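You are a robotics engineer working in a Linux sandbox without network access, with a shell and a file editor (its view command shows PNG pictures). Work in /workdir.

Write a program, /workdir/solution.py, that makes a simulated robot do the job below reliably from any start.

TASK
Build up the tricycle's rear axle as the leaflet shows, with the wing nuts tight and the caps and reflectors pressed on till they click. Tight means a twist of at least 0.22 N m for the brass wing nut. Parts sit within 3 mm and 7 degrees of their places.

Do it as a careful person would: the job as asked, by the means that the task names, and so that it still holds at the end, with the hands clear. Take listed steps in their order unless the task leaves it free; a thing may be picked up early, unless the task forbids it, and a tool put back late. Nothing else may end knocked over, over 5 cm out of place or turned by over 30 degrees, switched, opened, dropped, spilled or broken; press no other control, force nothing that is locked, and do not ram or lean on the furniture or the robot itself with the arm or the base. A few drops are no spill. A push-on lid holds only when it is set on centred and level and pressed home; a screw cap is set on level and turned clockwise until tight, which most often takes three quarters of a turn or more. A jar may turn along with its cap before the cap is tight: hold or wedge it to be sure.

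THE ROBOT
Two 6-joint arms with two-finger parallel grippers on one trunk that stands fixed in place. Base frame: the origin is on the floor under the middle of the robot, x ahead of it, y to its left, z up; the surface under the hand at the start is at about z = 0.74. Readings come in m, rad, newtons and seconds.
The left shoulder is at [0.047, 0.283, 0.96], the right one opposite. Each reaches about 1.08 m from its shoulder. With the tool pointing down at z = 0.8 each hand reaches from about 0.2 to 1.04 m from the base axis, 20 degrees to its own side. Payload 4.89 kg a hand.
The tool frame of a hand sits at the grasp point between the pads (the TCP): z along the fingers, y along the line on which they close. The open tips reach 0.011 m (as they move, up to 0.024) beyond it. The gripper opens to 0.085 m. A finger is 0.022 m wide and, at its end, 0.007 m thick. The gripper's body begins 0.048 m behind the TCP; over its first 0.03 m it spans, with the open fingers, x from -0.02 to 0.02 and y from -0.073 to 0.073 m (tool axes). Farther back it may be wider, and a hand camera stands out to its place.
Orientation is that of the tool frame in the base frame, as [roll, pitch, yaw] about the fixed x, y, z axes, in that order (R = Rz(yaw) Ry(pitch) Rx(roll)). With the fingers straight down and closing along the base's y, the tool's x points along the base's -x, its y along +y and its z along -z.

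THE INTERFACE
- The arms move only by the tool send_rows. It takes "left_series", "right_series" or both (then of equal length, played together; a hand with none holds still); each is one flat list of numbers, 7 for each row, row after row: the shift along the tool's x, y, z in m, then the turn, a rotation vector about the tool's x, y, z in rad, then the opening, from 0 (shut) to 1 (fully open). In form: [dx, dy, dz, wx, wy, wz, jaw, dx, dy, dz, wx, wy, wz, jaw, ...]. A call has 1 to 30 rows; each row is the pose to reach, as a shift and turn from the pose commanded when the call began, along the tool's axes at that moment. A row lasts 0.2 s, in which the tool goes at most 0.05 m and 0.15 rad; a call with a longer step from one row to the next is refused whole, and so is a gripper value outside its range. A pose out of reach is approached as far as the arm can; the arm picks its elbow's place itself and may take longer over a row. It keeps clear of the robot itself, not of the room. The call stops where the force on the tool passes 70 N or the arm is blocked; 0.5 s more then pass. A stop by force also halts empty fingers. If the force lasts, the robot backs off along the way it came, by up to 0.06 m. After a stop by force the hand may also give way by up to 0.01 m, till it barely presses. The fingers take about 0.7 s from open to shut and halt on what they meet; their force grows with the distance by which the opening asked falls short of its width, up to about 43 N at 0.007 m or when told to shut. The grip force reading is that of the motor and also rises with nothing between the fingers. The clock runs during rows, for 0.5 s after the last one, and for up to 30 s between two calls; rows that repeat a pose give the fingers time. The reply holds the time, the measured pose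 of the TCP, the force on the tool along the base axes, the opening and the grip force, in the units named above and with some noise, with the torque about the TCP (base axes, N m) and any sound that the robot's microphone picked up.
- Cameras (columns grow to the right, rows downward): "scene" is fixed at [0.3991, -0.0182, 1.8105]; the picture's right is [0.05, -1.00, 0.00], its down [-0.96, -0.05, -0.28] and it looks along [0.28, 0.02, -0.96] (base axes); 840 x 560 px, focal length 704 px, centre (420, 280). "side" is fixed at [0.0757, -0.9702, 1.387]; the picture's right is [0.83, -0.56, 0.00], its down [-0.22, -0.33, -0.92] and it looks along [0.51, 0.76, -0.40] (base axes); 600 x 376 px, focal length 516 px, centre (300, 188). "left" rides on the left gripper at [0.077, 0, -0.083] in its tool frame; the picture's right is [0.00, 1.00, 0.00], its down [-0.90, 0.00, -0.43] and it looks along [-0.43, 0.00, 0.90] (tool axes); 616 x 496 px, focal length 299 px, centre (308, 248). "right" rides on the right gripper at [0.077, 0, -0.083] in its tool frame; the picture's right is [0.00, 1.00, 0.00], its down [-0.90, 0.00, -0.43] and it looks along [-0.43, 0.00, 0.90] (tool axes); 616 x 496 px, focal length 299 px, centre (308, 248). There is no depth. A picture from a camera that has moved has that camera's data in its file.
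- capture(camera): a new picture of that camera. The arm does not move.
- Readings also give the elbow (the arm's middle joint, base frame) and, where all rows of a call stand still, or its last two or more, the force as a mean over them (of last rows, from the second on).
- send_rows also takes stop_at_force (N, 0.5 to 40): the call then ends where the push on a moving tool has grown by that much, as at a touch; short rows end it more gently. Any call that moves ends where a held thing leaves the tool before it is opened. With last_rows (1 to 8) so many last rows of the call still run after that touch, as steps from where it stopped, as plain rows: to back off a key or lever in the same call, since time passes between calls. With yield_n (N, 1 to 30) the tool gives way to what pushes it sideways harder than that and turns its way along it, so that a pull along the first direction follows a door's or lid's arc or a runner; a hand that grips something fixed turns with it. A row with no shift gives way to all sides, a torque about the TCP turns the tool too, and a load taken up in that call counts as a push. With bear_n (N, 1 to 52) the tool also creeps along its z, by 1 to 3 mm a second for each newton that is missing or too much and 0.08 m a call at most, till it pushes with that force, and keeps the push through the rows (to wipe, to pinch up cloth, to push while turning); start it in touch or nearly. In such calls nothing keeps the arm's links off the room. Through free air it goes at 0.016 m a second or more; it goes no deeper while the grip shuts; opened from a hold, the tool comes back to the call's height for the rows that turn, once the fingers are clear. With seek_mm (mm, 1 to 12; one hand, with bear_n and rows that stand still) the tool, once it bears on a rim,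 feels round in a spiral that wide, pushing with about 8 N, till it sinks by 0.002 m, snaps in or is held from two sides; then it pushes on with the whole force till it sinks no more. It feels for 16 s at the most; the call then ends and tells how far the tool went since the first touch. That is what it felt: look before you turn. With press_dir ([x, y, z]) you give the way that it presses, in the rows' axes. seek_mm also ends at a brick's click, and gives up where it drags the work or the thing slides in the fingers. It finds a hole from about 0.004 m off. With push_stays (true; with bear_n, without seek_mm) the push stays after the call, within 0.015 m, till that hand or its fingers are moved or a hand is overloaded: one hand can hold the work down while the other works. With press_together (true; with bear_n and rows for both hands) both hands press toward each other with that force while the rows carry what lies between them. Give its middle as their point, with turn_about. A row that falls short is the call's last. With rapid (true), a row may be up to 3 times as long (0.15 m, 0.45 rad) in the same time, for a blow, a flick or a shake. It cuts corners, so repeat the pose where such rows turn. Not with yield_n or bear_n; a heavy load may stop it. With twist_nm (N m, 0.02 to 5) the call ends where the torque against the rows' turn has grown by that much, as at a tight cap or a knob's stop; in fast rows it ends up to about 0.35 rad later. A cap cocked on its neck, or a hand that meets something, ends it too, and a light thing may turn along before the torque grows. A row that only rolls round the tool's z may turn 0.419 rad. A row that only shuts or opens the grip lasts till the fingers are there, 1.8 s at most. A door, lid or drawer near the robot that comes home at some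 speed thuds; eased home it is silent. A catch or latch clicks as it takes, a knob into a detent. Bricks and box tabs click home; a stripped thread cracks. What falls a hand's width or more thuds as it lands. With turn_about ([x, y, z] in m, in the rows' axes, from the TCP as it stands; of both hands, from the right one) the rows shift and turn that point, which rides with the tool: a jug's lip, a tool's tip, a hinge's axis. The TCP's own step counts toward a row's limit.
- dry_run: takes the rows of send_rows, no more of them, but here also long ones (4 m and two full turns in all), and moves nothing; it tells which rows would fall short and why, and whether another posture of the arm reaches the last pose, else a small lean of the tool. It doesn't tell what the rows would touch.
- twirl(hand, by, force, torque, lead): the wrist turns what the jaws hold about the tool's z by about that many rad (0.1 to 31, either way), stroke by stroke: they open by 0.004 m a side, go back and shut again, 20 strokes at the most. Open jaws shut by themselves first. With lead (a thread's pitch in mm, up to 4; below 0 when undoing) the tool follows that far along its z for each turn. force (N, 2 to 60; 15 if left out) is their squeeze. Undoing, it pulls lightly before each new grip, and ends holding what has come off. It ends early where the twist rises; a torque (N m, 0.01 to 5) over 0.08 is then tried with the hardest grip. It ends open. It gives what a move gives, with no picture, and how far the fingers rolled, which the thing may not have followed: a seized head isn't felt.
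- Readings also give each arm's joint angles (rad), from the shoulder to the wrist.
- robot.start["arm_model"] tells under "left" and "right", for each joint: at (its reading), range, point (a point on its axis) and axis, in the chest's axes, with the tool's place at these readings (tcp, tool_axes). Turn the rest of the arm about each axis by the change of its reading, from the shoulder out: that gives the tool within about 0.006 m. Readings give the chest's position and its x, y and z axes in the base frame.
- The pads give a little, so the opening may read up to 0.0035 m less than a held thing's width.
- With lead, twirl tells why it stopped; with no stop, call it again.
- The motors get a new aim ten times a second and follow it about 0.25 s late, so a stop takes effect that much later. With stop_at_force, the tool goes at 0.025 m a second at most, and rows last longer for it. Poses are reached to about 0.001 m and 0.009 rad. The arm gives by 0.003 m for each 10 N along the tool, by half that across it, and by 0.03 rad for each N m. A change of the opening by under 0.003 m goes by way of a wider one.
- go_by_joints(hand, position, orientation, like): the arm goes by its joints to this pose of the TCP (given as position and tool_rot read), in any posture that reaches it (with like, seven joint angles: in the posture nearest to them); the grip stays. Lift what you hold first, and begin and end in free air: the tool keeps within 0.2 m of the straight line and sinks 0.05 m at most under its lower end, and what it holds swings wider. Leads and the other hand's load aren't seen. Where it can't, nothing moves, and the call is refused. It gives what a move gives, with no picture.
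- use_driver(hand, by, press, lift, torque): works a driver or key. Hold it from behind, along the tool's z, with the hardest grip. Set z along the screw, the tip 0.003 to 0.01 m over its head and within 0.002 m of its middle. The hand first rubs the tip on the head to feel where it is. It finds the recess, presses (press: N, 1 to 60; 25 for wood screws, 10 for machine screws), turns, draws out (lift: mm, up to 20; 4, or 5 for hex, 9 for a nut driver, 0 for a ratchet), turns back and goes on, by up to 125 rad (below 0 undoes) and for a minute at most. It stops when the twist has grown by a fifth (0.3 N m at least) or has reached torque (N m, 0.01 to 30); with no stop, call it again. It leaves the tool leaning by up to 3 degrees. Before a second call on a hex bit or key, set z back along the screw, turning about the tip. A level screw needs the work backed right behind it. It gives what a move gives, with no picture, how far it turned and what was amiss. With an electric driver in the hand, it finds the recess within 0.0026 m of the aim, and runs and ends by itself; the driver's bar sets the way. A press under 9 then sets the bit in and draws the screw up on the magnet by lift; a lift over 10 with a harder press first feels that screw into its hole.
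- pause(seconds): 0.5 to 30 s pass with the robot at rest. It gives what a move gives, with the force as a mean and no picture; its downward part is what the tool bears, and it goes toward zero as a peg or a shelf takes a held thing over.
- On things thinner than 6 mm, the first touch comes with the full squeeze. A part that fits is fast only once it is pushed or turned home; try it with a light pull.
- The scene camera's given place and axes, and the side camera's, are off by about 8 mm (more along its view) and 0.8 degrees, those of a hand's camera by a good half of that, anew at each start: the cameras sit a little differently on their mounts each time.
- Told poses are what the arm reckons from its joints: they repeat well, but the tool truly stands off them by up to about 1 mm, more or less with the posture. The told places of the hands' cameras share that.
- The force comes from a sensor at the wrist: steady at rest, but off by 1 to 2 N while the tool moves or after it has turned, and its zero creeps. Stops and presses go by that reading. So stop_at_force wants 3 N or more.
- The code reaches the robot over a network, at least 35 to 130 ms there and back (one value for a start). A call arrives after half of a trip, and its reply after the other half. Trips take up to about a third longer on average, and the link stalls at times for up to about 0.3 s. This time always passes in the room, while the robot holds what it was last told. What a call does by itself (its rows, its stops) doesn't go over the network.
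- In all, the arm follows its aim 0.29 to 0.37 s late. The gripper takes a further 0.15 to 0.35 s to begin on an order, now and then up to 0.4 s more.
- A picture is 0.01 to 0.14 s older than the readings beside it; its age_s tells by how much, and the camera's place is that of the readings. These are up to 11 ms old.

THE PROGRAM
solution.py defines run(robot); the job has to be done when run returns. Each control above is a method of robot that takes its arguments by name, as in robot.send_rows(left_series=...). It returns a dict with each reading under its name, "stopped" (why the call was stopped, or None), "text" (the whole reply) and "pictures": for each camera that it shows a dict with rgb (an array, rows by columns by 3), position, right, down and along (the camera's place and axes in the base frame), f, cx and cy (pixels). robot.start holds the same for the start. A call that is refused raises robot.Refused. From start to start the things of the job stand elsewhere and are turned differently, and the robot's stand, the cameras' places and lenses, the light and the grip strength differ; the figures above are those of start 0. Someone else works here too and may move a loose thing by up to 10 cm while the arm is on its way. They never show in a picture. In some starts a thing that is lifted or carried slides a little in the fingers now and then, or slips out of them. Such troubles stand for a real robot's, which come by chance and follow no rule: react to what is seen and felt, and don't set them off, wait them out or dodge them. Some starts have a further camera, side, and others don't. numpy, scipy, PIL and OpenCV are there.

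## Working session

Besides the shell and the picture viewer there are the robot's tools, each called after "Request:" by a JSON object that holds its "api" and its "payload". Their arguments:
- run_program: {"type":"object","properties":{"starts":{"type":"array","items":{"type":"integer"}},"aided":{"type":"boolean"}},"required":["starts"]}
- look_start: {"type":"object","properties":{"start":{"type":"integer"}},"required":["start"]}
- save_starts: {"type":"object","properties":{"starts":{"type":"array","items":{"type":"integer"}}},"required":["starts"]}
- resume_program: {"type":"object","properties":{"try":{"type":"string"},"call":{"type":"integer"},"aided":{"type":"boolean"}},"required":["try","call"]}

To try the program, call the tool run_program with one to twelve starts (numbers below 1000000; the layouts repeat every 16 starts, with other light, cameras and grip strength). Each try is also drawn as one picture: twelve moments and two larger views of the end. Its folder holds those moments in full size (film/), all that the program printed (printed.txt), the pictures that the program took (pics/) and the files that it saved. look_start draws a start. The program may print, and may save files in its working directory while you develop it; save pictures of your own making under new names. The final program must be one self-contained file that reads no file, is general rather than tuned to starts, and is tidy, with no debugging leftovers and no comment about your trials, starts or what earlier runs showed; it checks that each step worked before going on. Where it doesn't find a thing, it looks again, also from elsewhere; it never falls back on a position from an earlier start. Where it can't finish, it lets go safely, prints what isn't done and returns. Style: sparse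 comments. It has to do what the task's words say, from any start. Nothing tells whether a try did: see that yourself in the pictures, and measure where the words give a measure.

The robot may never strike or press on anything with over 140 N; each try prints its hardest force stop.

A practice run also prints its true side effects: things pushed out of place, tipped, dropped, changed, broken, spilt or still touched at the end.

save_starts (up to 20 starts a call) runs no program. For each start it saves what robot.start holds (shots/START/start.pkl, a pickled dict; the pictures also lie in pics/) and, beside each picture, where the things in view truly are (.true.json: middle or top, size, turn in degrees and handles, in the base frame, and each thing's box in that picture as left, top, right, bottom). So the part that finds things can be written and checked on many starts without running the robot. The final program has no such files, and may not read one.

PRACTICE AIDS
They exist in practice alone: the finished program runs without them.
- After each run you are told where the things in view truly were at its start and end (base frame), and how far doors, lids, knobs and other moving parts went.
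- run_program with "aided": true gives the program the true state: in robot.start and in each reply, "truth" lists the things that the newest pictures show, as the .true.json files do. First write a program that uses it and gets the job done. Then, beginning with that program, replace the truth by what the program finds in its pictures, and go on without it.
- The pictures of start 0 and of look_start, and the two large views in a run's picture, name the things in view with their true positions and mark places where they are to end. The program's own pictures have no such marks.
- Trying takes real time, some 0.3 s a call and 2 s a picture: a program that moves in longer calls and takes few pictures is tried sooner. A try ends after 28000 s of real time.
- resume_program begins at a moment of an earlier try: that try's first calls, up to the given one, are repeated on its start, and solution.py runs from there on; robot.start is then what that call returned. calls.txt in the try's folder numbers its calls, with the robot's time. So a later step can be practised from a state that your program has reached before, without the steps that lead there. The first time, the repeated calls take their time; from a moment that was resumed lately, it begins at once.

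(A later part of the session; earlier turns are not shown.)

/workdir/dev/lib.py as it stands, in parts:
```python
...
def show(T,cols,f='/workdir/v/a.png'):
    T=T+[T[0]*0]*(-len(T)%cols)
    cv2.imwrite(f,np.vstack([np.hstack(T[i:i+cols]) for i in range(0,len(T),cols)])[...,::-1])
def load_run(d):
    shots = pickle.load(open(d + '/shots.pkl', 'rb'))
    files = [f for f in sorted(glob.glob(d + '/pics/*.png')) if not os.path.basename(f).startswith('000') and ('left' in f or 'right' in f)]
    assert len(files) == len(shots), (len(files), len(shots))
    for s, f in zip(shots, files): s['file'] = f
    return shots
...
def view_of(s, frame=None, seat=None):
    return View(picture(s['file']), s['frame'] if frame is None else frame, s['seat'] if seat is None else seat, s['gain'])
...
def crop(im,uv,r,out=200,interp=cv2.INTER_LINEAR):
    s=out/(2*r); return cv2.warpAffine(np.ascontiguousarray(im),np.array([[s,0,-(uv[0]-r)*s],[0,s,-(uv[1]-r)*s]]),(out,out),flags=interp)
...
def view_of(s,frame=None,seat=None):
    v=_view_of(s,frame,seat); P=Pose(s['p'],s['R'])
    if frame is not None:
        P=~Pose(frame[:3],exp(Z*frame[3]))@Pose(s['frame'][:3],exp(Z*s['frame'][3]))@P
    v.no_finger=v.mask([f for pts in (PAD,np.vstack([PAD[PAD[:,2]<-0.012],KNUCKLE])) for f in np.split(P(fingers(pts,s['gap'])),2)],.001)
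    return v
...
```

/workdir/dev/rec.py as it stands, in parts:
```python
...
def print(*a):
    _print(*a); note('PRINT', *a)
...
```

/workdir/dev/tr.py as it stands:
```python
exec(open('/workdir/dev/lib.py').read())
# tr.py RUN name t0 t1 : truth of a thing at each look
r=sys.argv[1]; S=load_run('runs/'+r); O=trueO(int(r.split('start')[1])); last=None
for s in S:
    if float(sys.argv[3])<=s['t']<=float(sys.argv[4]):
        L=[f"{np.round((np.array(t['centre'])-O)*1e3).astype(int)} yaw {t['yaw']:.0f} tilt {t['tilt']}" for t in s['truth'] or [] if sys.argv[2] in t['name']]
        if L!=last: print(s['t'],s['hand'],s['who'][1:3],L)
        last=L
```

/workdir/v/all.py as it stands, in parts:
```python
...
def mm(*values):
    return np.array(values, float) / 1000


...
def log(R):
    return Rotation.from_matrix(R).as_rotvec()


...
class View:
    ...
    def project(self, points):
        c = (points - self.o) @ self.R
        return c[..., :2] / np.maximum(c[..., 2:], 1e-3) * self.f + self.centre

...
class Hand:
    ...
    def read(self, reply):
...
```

Request:
{"api": "run_program", "payload": {"starts": [112,113,114,115,116,117,118,119,120,121,122,123], "aided": true}}

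```text
start 112: the program ran to its end; ended at 1025 s after 549 calls; force stops 0; side effects: none; picture: runs/020_start112/film.png
truly, at the start (base frame, m): axle spacer middle [0.643, 0.08, 0.757], turned 0.0 degrees; axle washer middle [0.643, 0.13, 0.763], turned 0.0 degrees; axle washer middle [0.643, 0.17, 0.763], turned 0.0 degrees; repainted wheel middle [0.85, 0.39, 0.82], turned 0.0 degrees; linch pin middle [0.7, -0.235, 0.772], turned -90.0 degrees; axle spacer middle [0.643, 0.0, 0.757], turned 0.0 degrees; axle washer middle [0.643, -0.05, 0.763], turned 0.0 degrees; axle washer middle [0.643, -0.09, 0.763], turned 0.0 degrees; repainted wheel middle [0.85, -0.31, 0.82], turned 0.0 degrees; linch pin middle [0.7, -0.335, 0.772], turned -90.0 degrees; rubber tread middle [0.66, 0.365, 0.764], turned -90.0 degrees; axle cap middle [0.643, 0.22, 0.762], turned 0.0 degrees; tail reflector middle [0.642, -0.23, 0.761], turned -90.0 degrees; brass wing nut middle [0.821, -0.148, 0.751], turned 147.0 degrees; axle cap middle [0.643, -0.14, 0.762], turned 0.0 degrees; tail reflector middle [0.642, -0.34, 0.761], turned -90.0 degrees
truly, at the end (base frame, m): axle spacer middle [0.797, 0.137, 0.84], turned 0.0 degrees; axle washer middle [0.797, 0.15, 0.84], turned 0.0 degrees; axle washer middle [0.797, 0.191, 0.84], turned 0.0 degrees; repainted wheel middle [0.797, 0.17, 0.84], turned 0.0 degrees; linch pin middle [0.798, 0.198, 0.846], turned -90.0 degrees; axle spacer middle [0.797, -0.057, 0.84], turned 0.0 degrees; axle washer middle [0.797, -0.07, 0.84], turned 0.0 degrees; axle washer middle [0.797, -0.111, 0.84], turned 0.0 degrees; repainted wheel middle [0.797, -0.09, 0.839], turned 0.0 degrees; linch pin middle [0.797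, -0.118, 0.846], turned -90.0 degrees; rubber tread middle [0.797, 0.04, 0.861], turned -90.0 degrees; axle cap middle [0.797, 0.213, 0.84], turned 0.0 degrees; tail reflector middle [0.735, 0.088, 0.842], turned -90.0 degrees; brass wing nut middle [0.797, 0.098, 0.875], turned -91.0 degrees; axle cap middle [0.797, -0.133, 0.84], turned 0.0 degrees; tail reflector middle [0.735, -0.008, 0.842], turned -90.0 degrees
right wheel: it does not slide home
The rear axle is built up.

start 113: the program ran to its end; ended at 641 s after 298 calls; force stops 0; side effects: none; picture: runs/020_start113/film.png
truly, at the start (base frame, m): axle spacer middle [0.643, 0.03, 0.757], turned 0.0 degrees; axle washer middle [0.643, 0.08, 0.763], turned 0.0 degrees; axle washer middle [0.643, 0.12, 0.763], turned 0.0 degrees; repainted wheel middle [0.85, 0.34, 0.82], turned 0.0 degrees; linch pin middle [0.7, -0.285, 0.772], turned -90.0 degrees; axle spacer middle [0.643, -0.05, 0.757], turned 0.0 degrees; axle washer middle [0.643, -0.1, 0.763], turned 0.0 degrees; axle washer middle [0.643, -0.14, 0.763], turned 0.0 degrees; repainted wheel middle [0.85, -0.36, 0.82], turned 0.0 degrees; linch pin middle [0.7, -0.385, 0.772], turned -90.0 degrees; rubber tread middle [0.66, 0.315, 0.764], turned -90.0 degrees; axle cap middle [0.643, 0.17, 0.762], turned 0.0 degrees; tail reflector middle [0.642, -0.28, 0.761], turned -90.0 degrees; brass wing nut middle [0.819, -0.165, 0.751], turned -175.0 degrees; axle cap middle [0.643, -0.19, 0.762], turned 0.0 degrees; tail reflector middle [0.642, -0.39, 0.761], turned -90.0 degrees
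truly, at the end (base frame, m): axle spacer middle [0.797, 0.087, 0.84], turned 0.0 degrees; axle washer middle [0.797, 0.1, 0.84], turned 0.0 degrees; axle washer middle [0.797, 0.141, 0.84], turned 0.0 degrees; repainted wheel middle [0.797, 0.12, 0.839], turned 0.0 degrees; linch pin middle [0.796, 0.148, 0.846], turned -90.0 degrees; axle spacer middle [0.797, -0.107, 0.84], turned 0.0 degrees; axle washer middle [0.797, -0.12, 0.84], turned 0.0 degrees; axle washer middle [0.797, -0.161, 0.84], turned 0.0 degrees; repainted wheel middle [0.797, -0.14, 0.84], turned 0.0 degrees; linch pin middle [0.796, -0.168, 0.846], turned -90.0 degrees; rubber tread middle [0.798, -0.009, 0.861], turned -90.0 degrees; axle cap middle [0.797, 0.163, 0.84], turned 0.0 degrees; tail reflector middle [0.642, -0.28, 0.761], turned -90.0 degrees; brass wing nut middle [0.821, -0.16, 0.751], turned -176.0 degrees; axle cap middle [0.797, -0.183, 0.84], turned 0.0 degrees; tail reflector middle [0.642, -0.39, 0.761], turned -90.0 degrees
Stopped: the left wing nut lies where the fingers cannot get at it.
Not done: left wing nut, right wing nut, right reflector, left reflector.

start 114: the program ran to its end; ended at 838 s after 370 calls; force stops 0; side effects: none; picture: runs/020_start114/film.png
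truly, at the start (base frame, m): axle spacer middle [0.643, 0.08, 0.757], turned 0.0 degrees; axle washer middle [0.643, 0.13, 0.763], turned 0.0 degrees; axle washer middle [0.643, 0.17, 0.763], turned 0.0 degrees; repainted wheel middle [0.85, 0.39, 0.82], turned 0.0 degrees; linch pin middle [0.7, -0.235, 0.772], turned -90.0 degrees; axle spacer middle [0.643, 0.0, 0.757], turned 0.0 degrees; axle washer middle [0.643, -0.05, 0.763], turned 0.0 degrees; axle washer middle [0.643, -0.09, 0.763], turned 0.0 degrees; repainted wheel middle [0.85, -0.31, 0.82], turned 0.0 degrees; linch pin middle [0.7, -0.335, 0.772], turned -90.0 degrees; rubber tread middle [0.66, 0.365, 0.764], turned -90.0 degrees; axle cap middle [0.643, 0.219, 0.762], turned 0.0 degrees; tail reflector middle [0.642, -0.23, 0.761], turned -90.0 degrees; brass wing nut middle [0.978, -0.221, 0.751], turned 31.0 degrees; axle cap middle [0.643, -0.14, 0.762], turned 0.0 degrees; tail reflector middle [0.642, -0.34, 0.761], turned -90.0 degrees
truly, at the end (base frame, m): axle spacer middle [0.797, 0.137, 0.84], turned 0.0 degrees; axle washer middle [0.797, 0.15, 0.84], turned 0.0 degrees; axle washer middle [0.797, 0.19, 0.84], turned 0.0 degrees; repainted wheel middle [0.797, 0.17, 0.839], turned 0.0 degrees; linch pin middle [0.796, 0.197, 0.846], turned -90.0 degrees; axle spacer middle [0.797, -0.057, 0.84], turned 0.0 degrees; axle washer middle [0.797, -0.071, 0.84], turned 0.0 degrees; axle washer middle [0.797, -0.111, 0.84], turned 0.0 degrees; repainted wheel middle [0.797, -0.091, 0.84], turned 0.0 degrees; linch pin middle [0.796, -0.118, 0.846], turned -90.0 degrees; rubber tread middle [0.798, 0.039, 0.861], turned -90.0 degrees; axle cap middle [0.797, 0.213, 0.84], turned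 0.0 degrees; tail reflector middle [0.735, 0.088, 0.842], turned -90.0 degrees; brass wing nut middle [0.797, -0.018, 0.875], turned 148.0 degrees; axle cap middle [0.797, -0.133, 0.84], turned 0.0 degrees; tail reflector middle [0.735, -0.008, 0.842], turned -90.0 degrees
The rear axle is built up.

start 115: the program ran to its end; ended at 1057 s after 464 calls; force stops 0; side effects: none; picture: runs/020_start115/film.png
truly, at the start (base frame, m): axle spacer middle [0.743, 0.18, 0.757], turned 0.0 degrees; axle washer middle [0.743, 0.23, 0.763], turned 0.0 degrees; axle washer middle [0.743, 0.27, 0.763], turned 0.0 degrees; repainted wheel middle [0.95, 0.49, 0.82], turned 0.0 degrees; linch pin middle [0.8, -0.135, 0.772], turned -90.0 degrees; axle spacer middle [0.743, 0.1, 0.757], turned 0.0 degrees; axle washer middle [0.743, 0.05, 0.763], turned 0.0 degrees; axle washer middle [0.743, 0.01, 0.763], turned 0.0 degrees; repainted wheel middle [0.95, -0.21, 0.82], turned 0.0 degrees; linch pin middle [0.8, -0.235, 0.772], turned -90.0 degrees; rubber tread middle [0.76, 0.465, 0.764], turned -90.0 degrees; axle cap middle [0.743, 0.319, 0.762], turned 0.0 degrees; tail reflector middle [0.742, -0.13, 0.761], turned -90.0 degrees; brass wing nut middle [0.819, -0.005, 0.751], turned -106.0 degrees; axle cap middle [0.743, -0.04, 0.762], turned 0.0 degrees; tail reflector middle [0.742, -0.24, 0.761], turned -90.0 degrees
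truly, at the end (base frame, m): axle spacer middle [0.897, 0.237, 0.84], turned 0.0 degrees; axle washer middle [0.897, 0.25, 0.84], turned 0.0 degrees; axle washer middle [0.897, 0.29, 0.84], turned 0.0 degrees; repainted wheel middle [0.897, 0.27, 0.84], turned 0.0 degrees; linch pin middle [0.896, 0.298, 0.846], turned -90.0 degrees; axle spacer middle [0.897, 0.043, 0.84], turned 0.0 degrees; axle washer middle [0.897, 0.029, 0.84], turned 0.0 degrees; axle washer middle [0.897, -0.011, 0.84], turned 0.0 degrees; repainted wheel middle [0.897, 0.009, 0.839], turned 0.0 degrees; linch pin middle [0.896, -0.018, 0.846], turned -90.0 degrees; rubber tread middle [0.896, 0.14, 0.861], turned -90.0 degrees; axle cap middle [0.897, 0.313, 0.84], turned 0.0 degrees; tail reflector middle [0.835, 0.188, 0.842], turned -90.0 degrees; brass wing nut middle [0.897, 0.082, 0.875], turned -158.0 degrees; axle cap middle [0.897, -0.033, 0.84], turned 0.0 degrees; tail reflector middle [0.835, 0.092, 0.842], turned -90.0 degrees
right wheel: it does not slide home
left wing nut: the part has slipped in the right hand
The rear axle is built up.

start 116: the program ran to its end; ended at 834 s after 385 calls; force stops 0; side effects: none; picture: runs/020_start116/film.png
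truly, at the start (base frame, m): axle spacer middle [0.693, 0.18, 0.757], turned 0.0 degrees; axle washer middle [0.693, 0.23, 0.763], turned 0.0 degrees; axle washer middle [0.693, 0.27, 0.763], turned 0.0 degrees; repainted wheel middle [0.9, 0.49, 0.82], turned 0.0 degrees; linch pin middle [0.75, -0.135, 0.772], turned -90.0 degrees; axle spacer middle [0.693, 0.1, 0.757], turned 0.0 degrees; axle washer middle [0.693, 0.05, 0.763], turned 0.0 degrees; axle washer middle [0.693, 0.01, 0.763], turned 0.0 degrees; repainted wheel middle [0.9, -0.21, 0.82], turned 0.0 degrees; linch pin middle [0.75, -0.235, 0.772], turned -90.0 degrees; rubber tread middle [0.71, 0.465, 0.764], turned -90.0 degrees; axle cap middle [0.693, 0.319, 0.762], turned 0.0 degrees; tail reflector middle [0.692, -0.13, 0.761], turned -90.0 degrees; brass wing nut middle [0.636, -0.164, 0.747], turned 103.0 degrees; axle cap middle [0.693, -0.04, 0.762], turned 0.0 degrees; tail reflector middle [0.692, -0.24, 0.761], turned -90.0 degrees
truly, at the end (base frame, m): axle spacer middle [0.847, 0.237, 0.84], turned 0.0 degrees; axle washer middle [0.847, 0.25, 0.84], turned 0.0 degrees; axle washer middle [0.847, 0.29, 0.84], turned 0.0 degrees; repainted wheel middle [0.847, 0.27, 0.839], turned 0.0 degrees; axle spacer middle [0.847, 0.043, 0.84], turned 0.0 degrees; axle washer middle [0.847, 0.029, 0.84], turned 0.0 degrees; axle washer middle [0.847, -0.011, 0.84], turned 0.0 degrees; repainted wheel middle [0.847, 0.009, 0.84], turned 0.0 degrees; linch pin middle [0.846, -0.018, 0.846], turned -90.0 degrees; rubber tread middle [0.847, 0.139, 0.861], turned -90.0 degrees; axle cap middle [0.847, 0.313, 0.84], turned 0.0 degrees; tail reflector middle [0.785, 0.188, 0.842], turned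 -90.0 degrees; brass wing nut middle [0.847, 0.082, 0.875], turned -120.0 degrees; axle cap middle [0.847, -0.033, 0.84], turned 0.0 degrees; tail reflector middle [0.785, 0.092, 0.842], turned -90.0 degrees; brass wing nut middle [0.847, 0.198, 0.875], turned 29.0 degrees
The rear axle is built up.

start 117: the program ran to its end; ended at 1323 s after 628 calls; force stops 0; side effects: none; picture: runs/020_start117/film.png
truly, at the start (base frame, m): axle spacer middle [0.643, 0.13, 0.757], turned 0.0 degrees; axle washer middle [0.643, 0.18, 0.763], turned 0.0 degrees; axle washer middle [0.643, 0.22, 0.763], turned 0.0 degrees; repainted wheel middle [0.85, 0.44, 0.82], turned 0.0 degrees; linch pin middle [0.7, -0.185, 0.772], turned -90.0 degrees; axle spacer middle [0.643, 0.05, 0.757], turned 0.0 degrees; axle washer middle [0.643, 0.0, 0.763], turned 0.0 degrees; axle washer middle [0.643, -0.04, 0.763], turned 0.0 degrees; repainted wheel middle [0.85, -0.26, 0.82], turned 0.0 degrees; linch pin middle [0.7, -0.285, 0.772], turned -90.0 degrees; rubber tread middle [0.66, 0.415, 0.764], turned -90.0 degrees; axle cap middle [0.643, 0.269, 0.762], turned 0.0 degrees; tail reflector middle [0.642, -0.18, 0.761], turned -90.0 degrees; brass wing nut middle [0.854, -0.119, 0.751], turned -112.0 degrees; axle cap middle [0.643, -0.09, 0.762], turned 0.0 degrees; tail reflector middle [0.642, -0.29, 0.761], turned -90.0 degrees
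truly, at the end (base frame, m): axle spacer middle [0.797, 0.187, 0.84], turned 0.0 degrees; axle washer middle [0.797, 0.2, 0.84], turned 0.0 degrees; axle washer middle [0.797, 0.24, 0.84], turned 0.0 degrees; repainted wheel middle [0.797, 0.22, 0.839], turned 0.0 degrees; linch pin middle [0.798, 0.248, 0.846], turned -90.0 degrees; axle spacer middle [0.797, -0.007, 0.84], turned 0.0 degrees; axle washer middle [0.797, -0.021, 0.84], turned 0.0 degrees; axle washer middle [0.797, -0.061, 0.84], turned 0.0 degrees; repainted wheel middle [0.797, -0.041, 0.84], turned 0.0 degrees; linch pin middle [0.798, -0.068, 0.846], turned -121.0 degrees; rubber tread middle [0.798, 0.09, 0.861], turned -90.0 degrees; axle cap middle [0.797, 0.263, 0.84], turned 0.0 degrees; tail reflector middle [0.735, 0.138, 0.842], turned -90.0 degrees; brass wing nut middle [0.797, 0.148, 0.875], turned -26.0 degrees; axle cap middle [0.797, -0.083, 0.84], turned 0.0 degrees; tail reflector middle [0.735, 0.042, 0.842], turned -90.0 degrees
right wheel: the part has slipped in the right hand
left tread: the part has slipped in the left hand
left tread: the part has slipped in the left hand
left wing nut: it is not where it was
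The rear axle is built up.

start 118: the program ran to its end; ended at 952 s after 465 calls; force stops 0; side effects: none; picture: runs/020_start118/film.png
truly, at the start (base frame, m): axle spacer middle [0.643, 0.08, 0.757], turned 0.0 degrees; axle washer middle [0.643, 0.13, 0.763], turned 0.0 degrees; axle washer middle [0.643, 0.17, 0.763], turned 0.0 degrees; repainted wheel middle [0.85, 0.39, 0.82], turned 0.0 degrees; linch pin middle [0.7, -0.235, 0.772], turned -90.0 degrees; axle spacer middle [0.643, 0.0, 0.757], turned 0.0 degrees; axle washer middle [0.643, -0.05, 0.763], turned 0.0 degrees; axle washer middle [0.643, -0.09, 0.763], turned 0.0 degrees; repainted wheel middle [0.85, -0.31, 0.82], turned 0.0 degrees; linch pin middle [0.7, -0.335, 0.772], turned -90.0 degrees; rubber tread middle [0.66, 0.365, 0.764], turned -90.0 degrees; axle cap middle [0.643, 0.219, 0.762], turned 0.0 degrees; tail reflector middle [0.642, -0.23, 0.761], turned -90.0 degrees; brass wing nut middle [0.703, -0.174, 0.747], turned 175.0 degrees; axle cap middle [0.643, -0.14, 0.762], turned 0.0 degrees; tail reflector middle [0.642, -0.34, 0.761], turned -90.0 degrees
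truly, at the end (base frame, m): axle spacer middle [0.797, 0.137, 0.84], turned 0.0 degrees; axle washer middle [0.797, 0.15, 0.84], turned 0.0 degrees; axle washer middle [0.797, 0.19, 0.84], turned 0.0 degrees; repainted wheel middle [0.797, 0.17, 0.84], turned 0.0 degrees; linch pin middle [0.797, 0.198, 0.846], turned -89.0 degrees; axle spacer middle [0.797, -0.057, 0.84], turned 0.0 degrees; axle washer middle [0.797, -0.071, 0.84], turned 0.0 degrees; axle washer middle [0.797, -0.111, 0.84], turned 0.0 degrees; repainted wheel middle [0.797, -0.091, 0.84], turned 0.0 degrees; linch pin middle [0.798, -0.118, 0.846], turned -90.0 degrees; rubber tread middle [0.796, 0.039, 0.861], turned -90.0 degrees; axle cap middle [0.797, 0.213, 0.84], turned 0.0 degrees; tail reflector middle [0.642, -0.23, 0.761], turned -90.0 degrees; brass wing nut middle [0.66, 0.365, 0.76], turned 180.0 degrees; axle cap middle [0.797, -0.133, 0.84], turned 0.0 degrees; tail reflector middle [0.642, -0.34, 0.761], turned -90.0 degrees
left wheel: it does not slide home
right wing nut: it has not stayed as it was set down
right wing nut: it has not stayed as it was set down
right wing nut: it has not stayed as it was set down
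right wing nut: it has not stayed as it was set down
right wing nut: it has not stayed as it was set down
right wing nut: it has not stayed as it was set down
right wing nut: it has not stayed as it was set down
right wing nut: it has not stayed as it was set down
Stopped: the right wing nut has not gone on in 8 attempts.
Not done: right wing nut, right reflector, left reflector.

start 119: the program ran to its end; ended at 672 s after 286 calls; force stops 0; side effects: none; picture: runs/020_start119/film.png
truly, at the start (base frame, m): axle spacer middle [0.643, 0.08, 0.757], turned 0.0 degrees; axle washer middle [0.643, 0.13, 0.763], turned 0.0 degrees; axle washer middle [0.643, 0.17, 0.763], turned 0.0 degrees; repainted wheel middle [0.85, 0.39, 0.82], turned 0.0 degrees; linch pin middle [0.7, -0.235, 0.772], turned -90.0 degrees; axle spacer middle [0.643, 0.0, 0.757], turned 0.0 degrees; axle washer middle [0.643, -0.05, 0.763], turned 0.0 degrees; axle washer middle [0.643, -0.09, 0.763], turned 0.0 degrees; repainted wheel middle [0.85, -0.31, 0.82], turned 0.0 degrees; linch pin middle [0.7, -0.335, 0.772], turned -90.0 degrees; rubber tread middle [0.66, 0.365, 0.764], turned -90.0 degrees; axle cap middle [0.643, 0.219, 0.762], turned 0.0 degrees; tail reflector middle [0.642, -0.23, 0.761], turned -90.0 degrees; brass wing nut middle [0.622, -0.394, 0.751], turned 46.0 degrees; axle cap middle [0.643, -0.14, 0.762], turned 0.0 degrees; tail reflector middle [0.642, -0.34, 0.761], turned -90.0 degrees
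truly, at the end (base frame, m): axle spacer middle [0.797, 0.137, 0.84], turned 0.0 degrees; axle washer middle [0.797, 0.15, 0.84], turned 0.0 degrees; axle washer middle [0.797, 0.19, 0.84], turned 0.0 degrees; repainted wheel middle [0.797, 0.17, 0.84], turned 0.0 degrees; linch pin middle [0.72, -0.192, 0.744], turned 90.0 degrees; axle spacer middle [0.797, -0.057, 0.84], turned 0.0 degrees; axle washer middle [0.797, -0.071, 0.84], turned 0.0 degrees; axle washer middle [0.797, -0.111, 0.84], turned 0.0 degrees; repainted wheel middle [0.797, -0.091, 0.839], turned 0.0 degrees; linch pin middle [0.798, -0.118, 0.846], turned -118.0 degrees; rubber tread middle [0.66, 0.365, 0.764], turned -90.0 degrees; axle cap middle [0.643, 0.219, 0.762], turned 0.0 degrees; tail reflector middle [0.642, -0.23, 0.761], turned -90.0 degrees; brass wing nut middle [0.622, -0.394, 0.751], turned 46.0 degrees; axle cap middle [0.643, -0.14, 0.762], turned 0.0 degrees; tail reflector middle [0.642, -0.34, 0.761], turned -90.0 degrees
left linch pin: the part has slipped in the left hand
Stopped: the left linch pin has not gone on in 8 attempts.
Not done: left linch pin, left cap, right cap, left tread, left wing nut, right wing nut, right reflector, left reflector.

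start 120: the program ran to its end; ended at 884 s after 390 calls; force stops 0; side effects: none; picture: runs/020_start120/film.png
truly, at the start (base frame, m): axle spacer middle [0.643, 0.08, 0.757], turned 0.0 degrees; axle washer middle [0.643, 0.13, 0.763], turned 0.0 degrees; axle washer middle [0.643, 0.17, 0.763], turned 0.0 degrees; repainted wheel middle [0.85, 0.39, 0.82], turned 0.0 degrees; linch pin middle [0.7, -0.235, 0.772], turned -90.0 degrees; axle spacer middle [0.643, 0.0, 0.757], turned 0.0 degrees; axle washer middle [0.643, -0.05, 0.763], turned 0.0 degrees; axle washer middle [0.643, -0.09, 0.763], turned 0.0 degrees; repainted wheel middle [0.85, -0.31, 0.82], turned 0.0 degrees; linch pin middle [0.7, -0.335, 0.772], turned -90.0 degrees; rubber tread middle [0.66, 0.365, 0.764], turned -90.0 degrees; axle cap middle [0.643, 0.22, 0.762], turned 0.0 degrees; tail reflector middle [0.642, -0.23, 0.761], turned -90.0 degrees; brass wing nut middle [0.73, -0.387, 0.748], turned 27.0 degrees; axle cap middle [0.643, -0.14, 0.762], turned 0.0 degrees; tail reflector middle [0.642, -0.34, 0.761], turned -90.0 degrees
truly, at the end (base frame, m): axle spacer middle [0.797, 0.137, 0.84], turned 0.0 degrees; axle washer middle [0.797, 0.15, 0.84], turned 0.0 degrees; axle washer middle [0.797, 0.191, 0.84], turned 0.0 degrees; repainted wheel middle [0.797, 0.17, 0.84], turned 0.0 degrees; linch pin middle [0.797, 0.198, 0.846], turned -90.0 degrees; axle spacer middle [0.797, -0.057, 0.84], turned 0.0 degrees; axle washer middle [0.797, -0.07, 0.84], turned 0.0 degrees; axle washer middle [0.797, -0.111, 0.84], turned 0.0 degrees; repainted wheel middle [0.797, -0.09, 0.839], turned 0.0 degrees; linch pin middle [0.796, -0.118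, 0.846], turned -90.0 degrees; rubber tread middle [0.797, 0.04, 0.861], turned -90.0 degrees; axle cap middle [0.797, 0.213, 0.84], turned 0.0 degrees; tail reflector middle [0.735, 0.088, 0.842], turned -90.0 degrees; brass wing nut middle [0.797, -0.018, 0.875], turned -147.0 degrees; axle cap middle [0.797, -0.133, 0.84], turned 0.0 degrees; tail reflector middle [0.735, -0.008, 0.842], turned -90.0 degrees
The rear axle is built up.

start 121: the program ran to its end; ended at 458 s after 230 calls; force stops 0; side effects: rear wheel on the floor; picture: runs/020_start121/film.png
truly, at the start (base frame, m): axle spacer middle [0.643, 0.18, 0.757], turned 0.0 degrees; axle washer middle [0.643, 0.23, 0.763], turned 0.0 degrees; axle washer middle [0.643, 0.27, 0.763], turned 0.0 degrees; repainted wheel middle [0.85, 0.49, 0.82], turned 0.0 degrees; linch pin middle [0.7, -0.135, 0.772], turned -90.0 degrees; axle spacer middle [0.643, 0.1, 0.757], turned 0.0 degrees; axle washer middle [0.643, 0.05, 0.763], turned 0.0 degrees; axle washer middle [0.643, 0.01, 0.763], turned 0.0 degrees; repainted wheel middle [0.85, -0.21, 0.82], turned 0.0 degrees; linch pin middle [0.7, -0.235, 0.772], turned -90.0 degrees; rubber tread middle [0.66, 0.465, 0.764], turned -90.0 degrees; axle cap middle [0.643, 0.319, 0.762], turned 0.0 degrees; tail reflector middle [0.642, -0.13, 0.761], turned -90.0 degrees; brass wing nut middle [0.649, -0.091, 0.75], turned -3.0 degrees; axle cap middle [0.643, -0.04, 0.762], turned 0.0 degrees; tail reflector middle [0.642, -0.24, 0.761], turned -90.0 degrees
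truly, at the end (base frame, m): axle spacer middle [0.797, 0.237, 0.84], turned 180.0 degrees; axle washer middle [0.797, 0.25, 0.84], turned 0.0 degrees; axle washer middle [0.643, 0.27, 0.763], turned 0.0 degrees; repainted wheel middle [0.899, 0.817, 0.019], turned 167.0 degrees; linch pin middle [0.7, -0.135, 0.772], turned -90.0 degrees; axle spacer middle [0.797, 0.043, 0.84], turned 0.0 degrees; axle washer middle [0.797, 0.029, 0.84], turned 0.0 degrees; axle washer middle [0.643, 0.01, 0.763], turned 0.0 degrees; repainted wheel middle [0.797, 0.009, 0.84], turned 0.0 degrees; linch pin middle [0.7, -0.235, 0.772], turned -90.0 degrees; rubber tread middle [0.66, 0.465, 0.764], turned -90.0 degrees; axle cap middle [0.643, 0.319, 0.762], turned 0.0 degrees; tail reflector middle [0.642, -0.13, 0.761], turned -90.0 degrees; brass wing nut middle [0.649, -0.091, 0.75], turned -3.0 degrees; axle cap middle [0.643, -0.04, 0.762], turned 0.0 degrees; tail reflector middle [0.642, -0.24, 0.761], turned -90.0 degrees
left spacer: the part has slipped in the left hand
left wheel: the part has slipped in the left hand
Stopped: the left wheel is nowhere to be seen.
Not done: left wheel, left washer, right washer, right linch pin, left linch pin, left cap, right cap, left tread, left wing nut, right wing nut, right reflector, left reflector.

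start 122: the program ran to its end; ended at 883 s after 408 calls; force stops 0; side effects: none; picture: runs/020_start122/film.png
truly, at the start (base frame, m): axle spacer middle [0.643, 0.08, 0.757], turned 0.0 degrees; axle washer middle [0.643, 0.13, 0.763], turned 0.0 degrees; axle washer middle [0.643, 0.17, 0.763], turned 0.0 degrees; repainted wheel middle [0.85, 0.39, 0.82], turned 0.0 degrees; linch pin middle [0.7, -0.235, 0.772], turned -90.0 degrees; axle spacer middle [0.643, 0.0, 0.757], turned 0.0 degrees; axle washer middle [0.643, -0.05, 0.763], turned 0.0 degrees; axle washer middle [0.643, -0.09, 0.763], turned 0.0 degrees; repainted wheel middle [0.85, -0.31, 0.82], turned 0.0 degrees; linch pin middle [0.7, -0.335, 0.772], turned -90.0 degrees; rubber tread middle [0.66, 0.365, 0.764], turned -90.0 degrees; axle cap middle [0.643, 0.22, 0.762], turned 0.0 degrees; tail reflector middle [0.642, -0.23, 0.761], turned -90.0 degrees; brass wing nut middle [0.954, -0.24, 0.751], turned -1.0 degrees; axle cap middle [0.643, -0.14, 0.762], turned 0.0 degrees; tail reflector middle [0.642, -0.34, 0.761], turned -90.0 degrees
truly, at the end (base frame, m): axle spacer middle [0.797, 0.137, 0.84], turned 0.0 degrees; axle washer middle [0.797, 0.15, 0.84], turned 0.0 degrees; axle washer middle [0.797, 0.191, 0.84], turned 0.0 degrees; repainted wheel middle [0.797, 0.17, 0.84], turned 0.0 degrees; linch pin middle [0.796, 0.198, 0.846], turned -90.0 degrees; axle spacer middle [0.797, -0.057, 0.84], turned 0.0 degrees; axle washer middle [0.797, -0.07, 0.84], turned 0.0 degrees; axle washer middle [0.797, -0.111, 0.84], turned 0.0 degrees; repainted wheel middle [0.797, -0.091, 0.84], turned 0.0 degrees; linch pin middle [0.798, -0.118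, 0.846], turned -90.0 degrees; rubber tread middle [0.796, 0.04, 0.861], turned -90.0 degrees; axle cap middle [0.797, 0.213, 0.84], turned 0.0 degrees; tail reflector middle [0.735, 0.088, 0.842], turned -90.0 degrees; brass wing nut middle [0.797, 0.098, 0.875], turned 118.0 degrees; axle cap middle [0.797, -0.133, 0.84], turned 0.0 degrees; tail reflector middle [0.735, -0.008, 0.842], turned -90.0 degrees
left wheel: it does not slide home
The rear axle is built up.

start 123: the program ran to its end; ended at 831 s after 377 calls; force stops 0; side effects: none; picture: runs/020_start123/film.png
truly, at the start (base frame, m): axle spacer middle [0.643, 0.13, 0.757], turned 0.0 degrees; axle washer middle [0.643, 0.18, 0.763], turned 0.0 degrees; axle washer middle [0.643, 0.22, 0.763], turned 0.0 degrees; repainted wheel middle [0.85, 0.44, 0.82], turned 0.0 degrees; linch pin middle [0.7, -0.185, 0.772], turned -90.0 degrees; axle spacer middle [0.643, 0.05, 0.757], turned 0.0 degrees; axle washer middle [0.643, 0.0, 0.763], turned 0.0 degrees; axle washer middle [0.643, -0.04, 0.763], turned 0.0 degrees; repainted wheel middle [0.85, -0.26, 0.82], turned 0.0 degrees; linch pin middle [0.7, -0.285, 0.772], turned -90.0 degrees; rubber tread middle [0.66, 0.415, 0.764], turned -90.0 degrees; axle cap middle [0.643, 0.269, 0.762], turned 0.0 degrees; tail reflector middle [0.642, -0.18, 0.761], turned -90.0 degrees; brass wing nut middle [0.818, -0.335, 0.751], turned -60.0 degrees; axle cap middle [0.643, -0.09, 0.762], turned 0.0 degrees; tail reflector middle [0.642, -0.29, 0.761], turned -90.0 degrees
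truly, at the end (base frame, m): axle spacer middle [0.797, 0.187, 0.84], turned 0.0 degrees; axle washer middle [0.797, 0.2, 0.84], turned 0.0 degrees; axle washer middle [0.797, 0.24, 0.84], turned 0.0 degrees; repainted wheel middle [0.797, 0.22, 0.84], turned 0.0 degrees; linch pin middle [0.796, 0.247, 0.846], turned -90.0 degrees; axle spacer middle [0.797, -0.007, 0.84], turned 0.0 degrees; axle washer middle [0.797, -0.021, 0.84], turned 0.0 degrees; axle washer middle [0.797, -0.061, 0.84], turned 0.0 degrees; repainted wheel middle [0.797, -0.041, 0.84], turned 0.0 degrees; linch pin middle [0.798, -0.068, 0.846], turned -122.0 degrees; rubber tread middle [0.796, 0.089, 0.861], turned -90.0 degrees; axle cap middle [0.797, 0.263, 0.84], turned 0.0 degrees; tail reflector middle [0.735, 0.138, 0.842], turned -90.0 degrees; brass wing nut middle [0.797, 0.032, 0.875], turned 84.0 degrees; axle cap middle [0.797, -0.083, 0.84], turned 0.0 degrees; tail reflector middle [0.735, 0.042, 0.842], turned -90.0 degrees
The rear axle is built up.
```

```bash
cd /workdir && cat > dev/w.sh <<'E'
#!/bin/bash
# w.sh RUN t0 t1 : log and trace merged
awk -v a=$2 -v b=$3 '$1>=a && $1<=b' /workdir/runs/$1/log.txt /workdir/runs/$1/trace.txt | sort -s -n -k1,1 | grep -v "views_of" | sed -E 's/ +/ /g; s/\[ /[/g; s/ \]/]/g; s/stopped in row ([0-9]+)[^:]*: (.{22}).*/STOP \2/; s/the force on the tool/F/; s/T\[[^]]*\] //; s/wing nut/N/' | cut -c1-140
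E
chmod +x dev/w.sh; for r in 112 115 118 122; do grep -B7 "does not slide" runs/020_start$r/log.txt | sed -E 's/ +/ /g' | cut -c1-100; done; t=$(grep "does not slide" runs/020_start112/log.txt | awk '{print $1}'); dev/w.sh 020_start112 $(echo "$t-22"|bc -l 2>/dev/null || python -c "print($t-22)") $t | grep -v -E "slid |sight"
```

```text
 185.2 plan right wheel 0.0 right w22 off [-0. 0. 75.] tilt 0>0 turn 0 to [ -3. -131. 100.]
 190.3 sight right wheel [ 0.2 -0. 0. ] 0.76
 195.0 gripped [ 0.8 -0. -0. ] 0.0221 [-0.1 0.4 0. ]
 199.9 sight right wheel [ 0.2 0. -1.1] 0.73
 205.9 slid 43.13 [-0.3 -0.9 -3.8] True
 207.1 slid 43.08 [-0.3 -1.5 -1.2] True
 208.3 slid 43.08 [-0.4 -2.8 -1. ] True
 208.3 PRINT right wheel: it does not slide home
 274.8 gripped [-0.3 -0.4 -0.5] 0.0221 [-0.2 -0.3 1.5]
 279.6 sight right wheel [ 0.6 0. -1.3] 0.38
 283.6 rim [ 0.1 -61.7 0.1]
 292.3 sought [ -2.9 -26.9 -0.6]
 293.4 slid 27.01 [-0.6 0.2 -3. ] True
 294.6 slid 26.63 [-0.6 0.5 -2.7] True
 295.9 slid 24.53 [ 0.9 0.3 -2.5] True
 295.9 PRINT right wheel: it does not slide home
 248.5 plan left wheel 0.0 left w22 off [ 0. 0. 75.] tilt 0>0 turn 0 to [ -3. 131. 100.]
 254.7 sight left wheel [-0.2 0.5 0. ] 0.84
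 259.3 gripped [-0.3 -0.8 -0.3] 0.022 [0.3 0. 0.6]
 264.1 sight left wheel [ 0.5 0. -0.7] 0.68
 269.8 slid 45.08 [ 1.2 -0.7 -3.1] True
 271.1 slid 43.18 [ 0.1 2. -1.5] True
 272.3 slid 42.73 [ 0.5 1.4 -0.9] True
 272.3 PRINT left wheel: it does not slide home
 219.7 gripped [-0.6 -1.1 -0.6] 0.0218 [0.7 0.4 0.5]
 224.5 sight left wheel [-0.9 0. -0.6] 0.68
 228.5 rim [-0.1 60.5 0.2]
 238.8 sought [-4.2 35.8 0.6]
 240.0 slid 36 [-0.3 0.9 -3.2] True
 241.1 slid 35.68 [ 0.3 1.1 -3.2] True
 242.3 slid 34.5 [-0.5 -0.3 -3.3] True
 242.3 PRINT left wheel: it does not slide home
 190.3 right travel<pick [50.6 -349.9 190.] F[-0.8 1. 0.4] gap 30.7 
 193.4 right push<pick [50.8 -350. 154.9] F[-0.2 0.7 -0.2] gap 30.7 
 195.0 gripped [0.8 -0. -0.] 0.0221 [-0.1 0.4 0.]
 195.0 right set_opening<pick [50.8 -350. 155.] F[-0.1 0.4 0.] gap 22.1 
 197.1 right push<pick [50.7 -349.8 184.8] F[0. 0. -3.1] gap 22.1 
 199.9 right travel<offer [-1.7 -207.8 174.9] F[0. -0.2 -3.] gap 22.1 
 201.1 right move<offer [-2.2 -199.1 174.9] F[0.3 -0.4 -2.5] gap 22.1 
 204.0 right push<offer [-2.2 -188.5 175.4] F[0.2 0.1 -3.2] gap 22.1 
 205.9 right push<slide [-2. -173.4 175.3] F[-0.3 -0.9 -3.8] gap 22.1 STOP F 
 207.1 right push<slide [-2. -172.9 175.5] F[-0.3 -1.5 -1.2] gap 22.1 STOP F 
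 208.3 PRINT right wheel: it does not slide home
 208.3 right push<slide [-2. -172.9 175.4] F[-0.4 -2.8 -1.] gap 22.1 STOP F 
```

```bash
cd /workdir && grep -n -A22 "def slide" src_v1/*.py | cut -d- -f3- | cut -c1-130; for r in runs/020_*; do echo ${r: -3} $(awk '/plan/{f=/wheel/; if(f)printf "| "} f&&/ (rim|sought)/{$1="";printf "%s",$0} f&&/slid/{printf " %d ",$3}' $r/log.txt); done
```

```text
112 | 43 43 43 0 | 0 | 8 0
113 | -1 | 0
114 | -1 | 55 38 0
115 | rim [ 0.1 -61.7 0.1] sought [ -2.9 -26.9 -0.6] 27 26 24 0 | 23 0 | -1
116 | rim [ -0.2 -62.7 -0.3] sought [ 1.4 0.1 -2.2]| 0
117 | | 21 18 0 | 0
118 | 0 | 45 43 42 0 | 55 40 4 0
119 | -1 | 0
120 | 0 | 7 -1
121 | 0 |
122 | -1 | rim [-0.1 60.5 0.2] sought [-4.2 35.8 0.6] 36 35 34 0 | 0
123 | 48 0 | rim [-0.3 61.2 0.5] sought [-0. -0.3 0.2]
```

```bash
cd /workdir && for r in runs/020_*; do echo ${r: -3} $(awk '/plan/{f=/wheel/; if(f)printf "| "; n=0} f&&/sight/{n++; if(n<3){gsub(/[][]/," "); printf "(%s %s) ", $5, $7}} f&&/ rim/{printf "R"} f&&/ slid /{printf " %d ",$3}' $r/log.txt); done; python - <<'E'
exec(open('/workdir/dev/lib.py').read())
S=load_run('runs/020_start112'); print([t for t in S[3]['truth'] if 'wheel' in t['name']][0])
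E
grep -n -i -B2 -A3 "push(" src_v1/*job*.py | grep -i -E "push\(" | cut -c1-150
```

```text
112 | (0.2 0.) (0.2 -1.1) 43 43 43 | (0.2 0.) (0.2 -0.1) 0 | (-0.3 0.) (-0.5 -0.5) 8 0
113 | (0.6 0.) (-0.1 -0.9) -1 | (0.5 0.) (0.7 -1.3) 0
114 | (0.2 0.) (0.2 -1.7) -1 | (0.1 0.) (0.6 -1.7) 55 38 0
115 | (0.9 0.) (0.6 -1.3) R 27 26 24 | (-0.7 0.) 23 0 (-0.1 0.) | (0.3 0.) (0.6 -1.2) -1
116 | (0.1 0.) (1.2 -2.5) R| (0.7 0.) (0.2 -0.8) 0
117 | (-0.1 0.) | (0. 0.) (0. -1.) 21 18 0 | (0. 0.) (0.3 -1.) 0
118 | (0.7 0.) (0.6 -1.7) 0 | (-0.2 0.) (0.5 -0.7) 45 43 42 | (0. 0.) (0.8 -1.5) 55 40 4 0
119 | (-0.6 0.) (0.8 -2.) -1 | (0.1 0.) (-0. 0.3) 0
120 | (-0.1 0.) (0.2 -1.7) 0 | (0.3 0.) (0.3 -0.4) 7 -1
121 | (-0.1 0.) (-0.3 -1.2) 0 | (-0. 0.)
122 | (-0.4 0.) (-0.2 -0.1) -1 | (-0.1 0.) (-0.9 -0.6) R 36 35 34 | (-0. 0.) (0.4 -1.6) 0
123 | (0. 0.) (0.3 -1.4) 48 0 | (-0.2 0.) (0.5 -1.7) R
{'name': 'repainted wheel', 'centre': [0.85, 0.39, 0.82], 'size': [0.143, 0.143, 0.038], 'yaw': 0.0, 'tilt': 90, 'foot_top_z': [0.74, 0.9]}
158:        if hand.push(goal.p - hand.aim.p, 0.003, 5):
182:        hand.push(-0.021 * Z, 0.0015, 4)
203:        if hand.push(-out * 0.01, 0.001, 4) and part.shape not in (NUT, REFLECTOR):
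212:                    hand.push(-out * (short() + 0.003), 0.004, force)
232:        caught = hand.push(0.004 * Z, 0.0005, 3)
```

```bash
cd /workdir && for r in 115 117 119 121; do echo == $r; for t in $(grep "slipped" runs/020_start$r/log.txt | awk '{print $1}'); do awk -v t=$t '$1<t && /plan/{l=$0} END{print l}' runs/020_start$r/log.txt | sed -E 's/ +/ /g' | cut -c1-110; dev/w.sh 020_start$r 0 $t | grep -E "<" | tail -2; awk -v t=$t '$1>t && /inspect/{l=$0} $1>t && /plan|push|Stopped/{print l; exit}' runs/020_start$r/log.txt | sed -E 's/ +/ /g'; done; done
```

```text
== 115
 558.0 plan left wing nut 2.6 right w41 off [-1.9 -0. 28.5] tilt 7>7 turn 2 to [-130. -325. 8.]
 583.0 right push<lower [-131.8 -324.7 41.7] F[-1.1 0.2 -0.4] gap 40.0 
 585.3 right push<lower [-131.9 -324.4 37.6] F[0.2 -0.2 -0.1] gap 24.8 STOP F 
 615.3 inspect left wing nut [ 35.4 -251.5 11.2] [ 34.5 -250.7 0.2] 0 0.8974 0.6761
== 117
 232.5 plan right wheel 0.0 right w22 off [-0. 0. 75.] tilt 0>0 turn 0 to [ -3. -131. 100.]
 244.7 right push<pick [50.1 -349.8 184.7] F[0.2 0.1 -4.] gap 22.0 
 247.2 right travel<offer [-3.2 -207. 205.6] F[-0.8 -0.1 0.2] gap 0.0 STOP the held thing left th
 276.8 inspect right wheel [ -1.6 -208.5 22. ] [ -0.9 -208.4 22.1] 9.117 0.9778 0.7071
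 534.2 plan left tread 3.5 left w56 off [ 0. 0. 16.9] tilt 0>0 turn 0 to [ -3. 0. 121.]
 551.4 left push<pick [-139.7 324.6 71.3] F[0.1 0.1 -1.1] gap 56.0 
 553.4 left travel<offer [-138.7 321.8 219.4] F[0.6 -0.5 0.2] gap 16.3 heard: thud STOP the held thing left th
 571.0 inspect left tread [-140. 325. 24.] [-66.9 337. 7.4] 9.244 0.9584 0.8472
 571.0 plan left tread 7.2 left w56 off [ 0. 0. 16.9] tilt 9>0 turn 10 to [ -3. 0. 121.]
 593.0 left move<offer [-3.1 0.1 157.3] F[0.1 -0. -1.] gap 56.0 
 595.1 left push<offer [-2.9 0.3 151.4] F[-0.4 -0.6 -0.1] gap 0.0 STOP F 
 608.7 inspect left tread [ -3.2 0. 134. ] [ -1.8 0.2 114.5] 13.1 0.8832 0.7961
== 119
 317.2 plan left linch pin 4.2 left w9 off [ 2.5 0. 33.2] tilt 15>15 turn 0 to [ -3. 158. 106.5]
 335.2 left push<pick [-100.7 -268.8 94.3] F[-0.1 -0.3 -0.4] gap 8.3 
 338.4 left travel<offer [-47.1 -27.8 249.8] F[-0.5 -0.5 0.4] gap 0.0 heard: thud STOP the held thing left th
 372.3 inspect left linch pin [ -83.1 -176.4 3.8] [ -82.9 -176.1 3.5] 90 0.8237 0.5811
== 121
 126.0 plan left spacer 3.4 left w17 off [-4. 0. 20.7] tilt 0>0 turn 0 to [ -3. 97. 100.]
 141.8 left push<pick [-157.7 42.8 68.7] F[-0.1 0.1 -0.5] gap 16.4 
 145.3 left travel<offer [-2.9 202.2 122.9] F[-0.2 -0.4 -0.3] gap 0.0 heard: thud STOP the held thing left th
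 173.4 inspect left spacer [-20. 172. 12.] [ -5.5 184.1 8.2] 90 0.8592 0.8257
 296.6 plan left wheel 0.0 left w22 off [ 0. 0. 75.] tilt 0>0 turn 0 to [ -3. 131. 100.]
 311.0 left push<pick [50.1 349.6 184.4] F[0.2 -0.2 -3.6] gap 22.0 
 312.9 left travel<offer [13.7 252.6 220.2] F[-0. -0.5 -0.3] gap 0.0 heard: thud, thud STOP the held thing left th
 438.9 inspect left wheel [-144. 388. 12.] [-110. 267.4 -26.1] 31.71 0.001101 0.7615
```

```bash
cd /workdir && c(){ sed -E 's/ +/ /g; s/\[ /[/g; s/wing nut/N/; s/linch //' | cut -c1-120; }; grep "nut" runs/020_start113/log.txt | c; echo; grep "right wing" runs/020_start118/log.txt | head -12 | c; grep lowered runs/020_start118/log.txt | head -3 | c; echo; awk '$1>370' runs/020_start119/log.txt | grep -E "push|plan" | c; python dev/tr.py 020_start118 nut 600 720 | cut -c1-130
```

```text
 45.7 inspect left N [12. -156. 12.] [18.5 -155.4 0.2] 0 0.8956 0.747
 56.7 inspect right N [-36. -228. 12.] [-31.8 -228.8 0. ] 0 0.921 0.7241
 413.3 push left N right [46.6 -168.6 38.6] 54 [-120. 0. 0.]
 455.5 inspect left N [-101.5 -154.9 11.2] [-102.8 -157.2 0.8] 0 0 0.06832
 469.1 inspect left N [4. -156. 12.] [13. -153.8 -0. ] 0 0.8676 0.7298
 469.1 push left N right [-40.4 -169.3 27.2] 60 [30. 0. 0.]
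 500.6 inspect left N [43.6 -154.2 11.2] [21.4 -151.7 -0. ] 0 0.858 0.7784
 500.6 push left N right [9. -191.7 37.3] 60 [15. 26. 0.]
 534.5 inspect left N [36.6 -126.4 11.2] [21.3 -151.8 0.1] 0 0.8754 0.7528
 534.5 push left N right [9. -191.6 37.3] 60 [15. 26. 0.]
 568.6 inspect left N [36.3 -126.5 11.2] [21.4 -151.7 0.2] 0 0.8809 0.7651
 568.6 push left N right [50.1 -185.5 35.8] 54 [-26. 15. 0.]
 600.4 inspect left N [-4.6 -136.9 11.2] [20.8 -151.6 0.1] 0 0.9009 0.7397
 600.4 push left N right [-3.5 -188.8 36.3] 60 [21.2 21.2 0. ]
 631.4 inspect left N [41.9 -130.3 11.2] [20.6 -150.1 0.1] 0 0.8843 0.7687
 631.4 PRINT Stopped: the left N lies where the fingers cannot get at it.
 641.1 PRINT Not done: left N, right wing nut, right reflector, left reflector.

 56.1 inspect right N [-36. -268. 12.] [-31.8 -266.1 -0. ] 0 0.866 0.691
 56.1 plan right N 13.9 left w41 off [-12.6 -0. 11.4] tilt 1>1 turn 45 to [-37.4 245.8 13.4]
 72.3 sight right N [0.4 0.5 0. ] 0.79
 92.7 sight right N [0.5 0. 0. ] 0.83
 674.0 plan right N 9.5 left w41 off [-10.4 -0. 17.8] tilt 23>70 turn 101 to [-140. 319.7 25. ]
 682.4 sight right N [0. 0.1 0. ] 0.79
 703.6 sight right N [0. 2.3 0. ] 0.3
 703.6 PRINT right N: it has not stayed as it was set down
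 713.5 inspect right N [-140. 318.9 32.2] [-140.2 319.8 9.3] 0 0.8184 0.8765
 713.5 plan right N 1.9 left w41 off [-0. -0. 28.7] tilt 0>0 turn 1 to [-140. 325. 21.]
 721.9 sight right N [0.5 -0.5 0. ] 0.79
 739.0 sight right N [-0.4 1.4 0. ] 0.31
 89.5 lowered [0. 0.5 -0.1] True
 279.8 lowered [-0.1 0.5 26.9] True
 700.4 lowered [-0. 0.2 -3.4] False

 372.3 push left pin right [-90.6 -151.2 29.7] 30 [23.3 -86.9 0. ]
 409.4 push left pin right [-63. -174.5 29.1] 24 [-43.3 -25. 0. ]
 445.6 push left pin right [-63.9 -196.7 27.1] 18 [-38.6 10.4 0. ]
 498.4 push left pin right [-113.8 -179.4 28.6] 18 [112.6 -65. 0. ]
 550.6 push left pin right [-60.3 -162.7 28.1] 24 [-0. -70. 0.]
 580.7 push left pin right [-41. -197.7 29.2] 12 [-77.3 -20.7 0. ]
 613.4 push left pin right [-141.6 -233.3 25.6] 12 [30. 0. 0.]
674.0 right ['tighten', 'run'] ['[-30 251   7] yaw 131 tilt 120']
703.6 left ['set_down', 'mount'] ['[-140  319   20] yaw 178 tilt 0']
```

```bash
cd /workdir && grep push_out runs/020_start113/trace.txt | grep "push<" | head -6 | sed -E 's/ +/ /g; s/stopped in row ([0-9]+).*/STOP/; s/T\[[^]]*\] //'; echo; grep push_out runs/020_start119/trace.txt | grep "push<" | head -8 | sed -E 's/ +/ /g; s/stopped in row ([0-9]+).*/STOP/; s/T\[[^]]*\] //'; python dev/tr.py 020_start119 pin 360 720 | sed -E "s/'\[ *-[23] -158[^']*'//; s/\['[a-z_]*', '[a-z_]*'\]//; s/ +/ /g" | grep yaw | uniq -f2 | cut -c1-80; python - <<'E'
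exec(open('/workdir/dev/lib.py').read())
S=[s for s in load_run('runs/020_start118') if 705<s['t']<714]; T=[]
for s in S:
    v=view_of(s); im=v.raw.copy()
    for y in range(285,366,10):
        for x in (-160,-120): cv2.circle(im,tuple(v.project(mm(x,y,21)).round().astype(int)),1,(0,0,255),-1)
    T.append(crop(im,v.project(mm(-140,325,20)),110,330))
show(T,3)
E
```

```text
 434.2 right push<push_out [ 46.2 -168.5 38.4] F[ 0.2 -0.1 0.4] gap 0.0 
 442.7 right push<push_out [ -73.4 -168.2 38. ] F[-0.4 0.5 -0.6] gap 0.0 
 485.4 right push<push_out [ -40.2 -169.5 26.6] F[-0.2 -0.3 0.2] gap 0.0 
 488.7 right push<push_out [ -9.9 -169.6 26.7] F[-0.3 0.3 0. ] gap 0.0 
 516.0 right push<push_out [ 9. -191.5 37.5] F[-0.2 -0.4 -0.5] gap 0.0 
 519.3 right push<push_out [ 24.2 -166.4 37.1] F[-0.4 -0.6 0.1] gap 0.0 

 389.9 right push<push_out [ -91. -151.2 29.8] F[ 0.1 -0.3 0.6] gap 0.0 
 393.4 right push<push_out [ -83.9 -177.1 30.9] F[ 0.4 0.5 -0.1] gap 0.0 STOP
 429.7 right push<push_out [ -63.4 -174.8 29. ] F[ 0.3 -0.7 0.6] gap 0.0 
 433.1 right push<push_out [ -83.4 -186.8 30.2] F[-0.2 -0.8 2.3] gap 0.0 STOP
 464.8 right push<push_out [ -63.6 -197. 26.4] F[-0.2 0. 0.2] gap 0.0 
 467.8 right push<push_out [ -80.8 -192.6 27.7] F[ 0.4 0.3 -1.2] gap 0.0 STOP
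 513.7 right push<push_out [-113.4 -178.9 28.6] F[-0.8 -0.3 0.2] gap 0.0 
 522.9 right push<push_out [ -0.8 -244. 28.3] F[ 0.3 0.2 -0.3] gap 0.0 
362.4 right ['[ -83 -177 4] yaw 174 tilt 90', ]
397.7 right ['[ -78 -190 4] yaw 174 tilt 90', ]
437.8 right ['[ -87 -196 4] yaw 175 tilt 90', ]
472.5 right ['[ -94 -194 4] yaw 175 tilt 90', ]
526.8 right ['[ -56 -195 4] yaw 30 tilt 90', ]
574.1 right ['[ -58 -206 4] yaw 28 tilt 90', ]
607.1 right ['[-107 -235 4] yaw 77 tilt 90', ]
638.9 right ['[ -80 -232 4] yaw 90 tilt 90', ]
```

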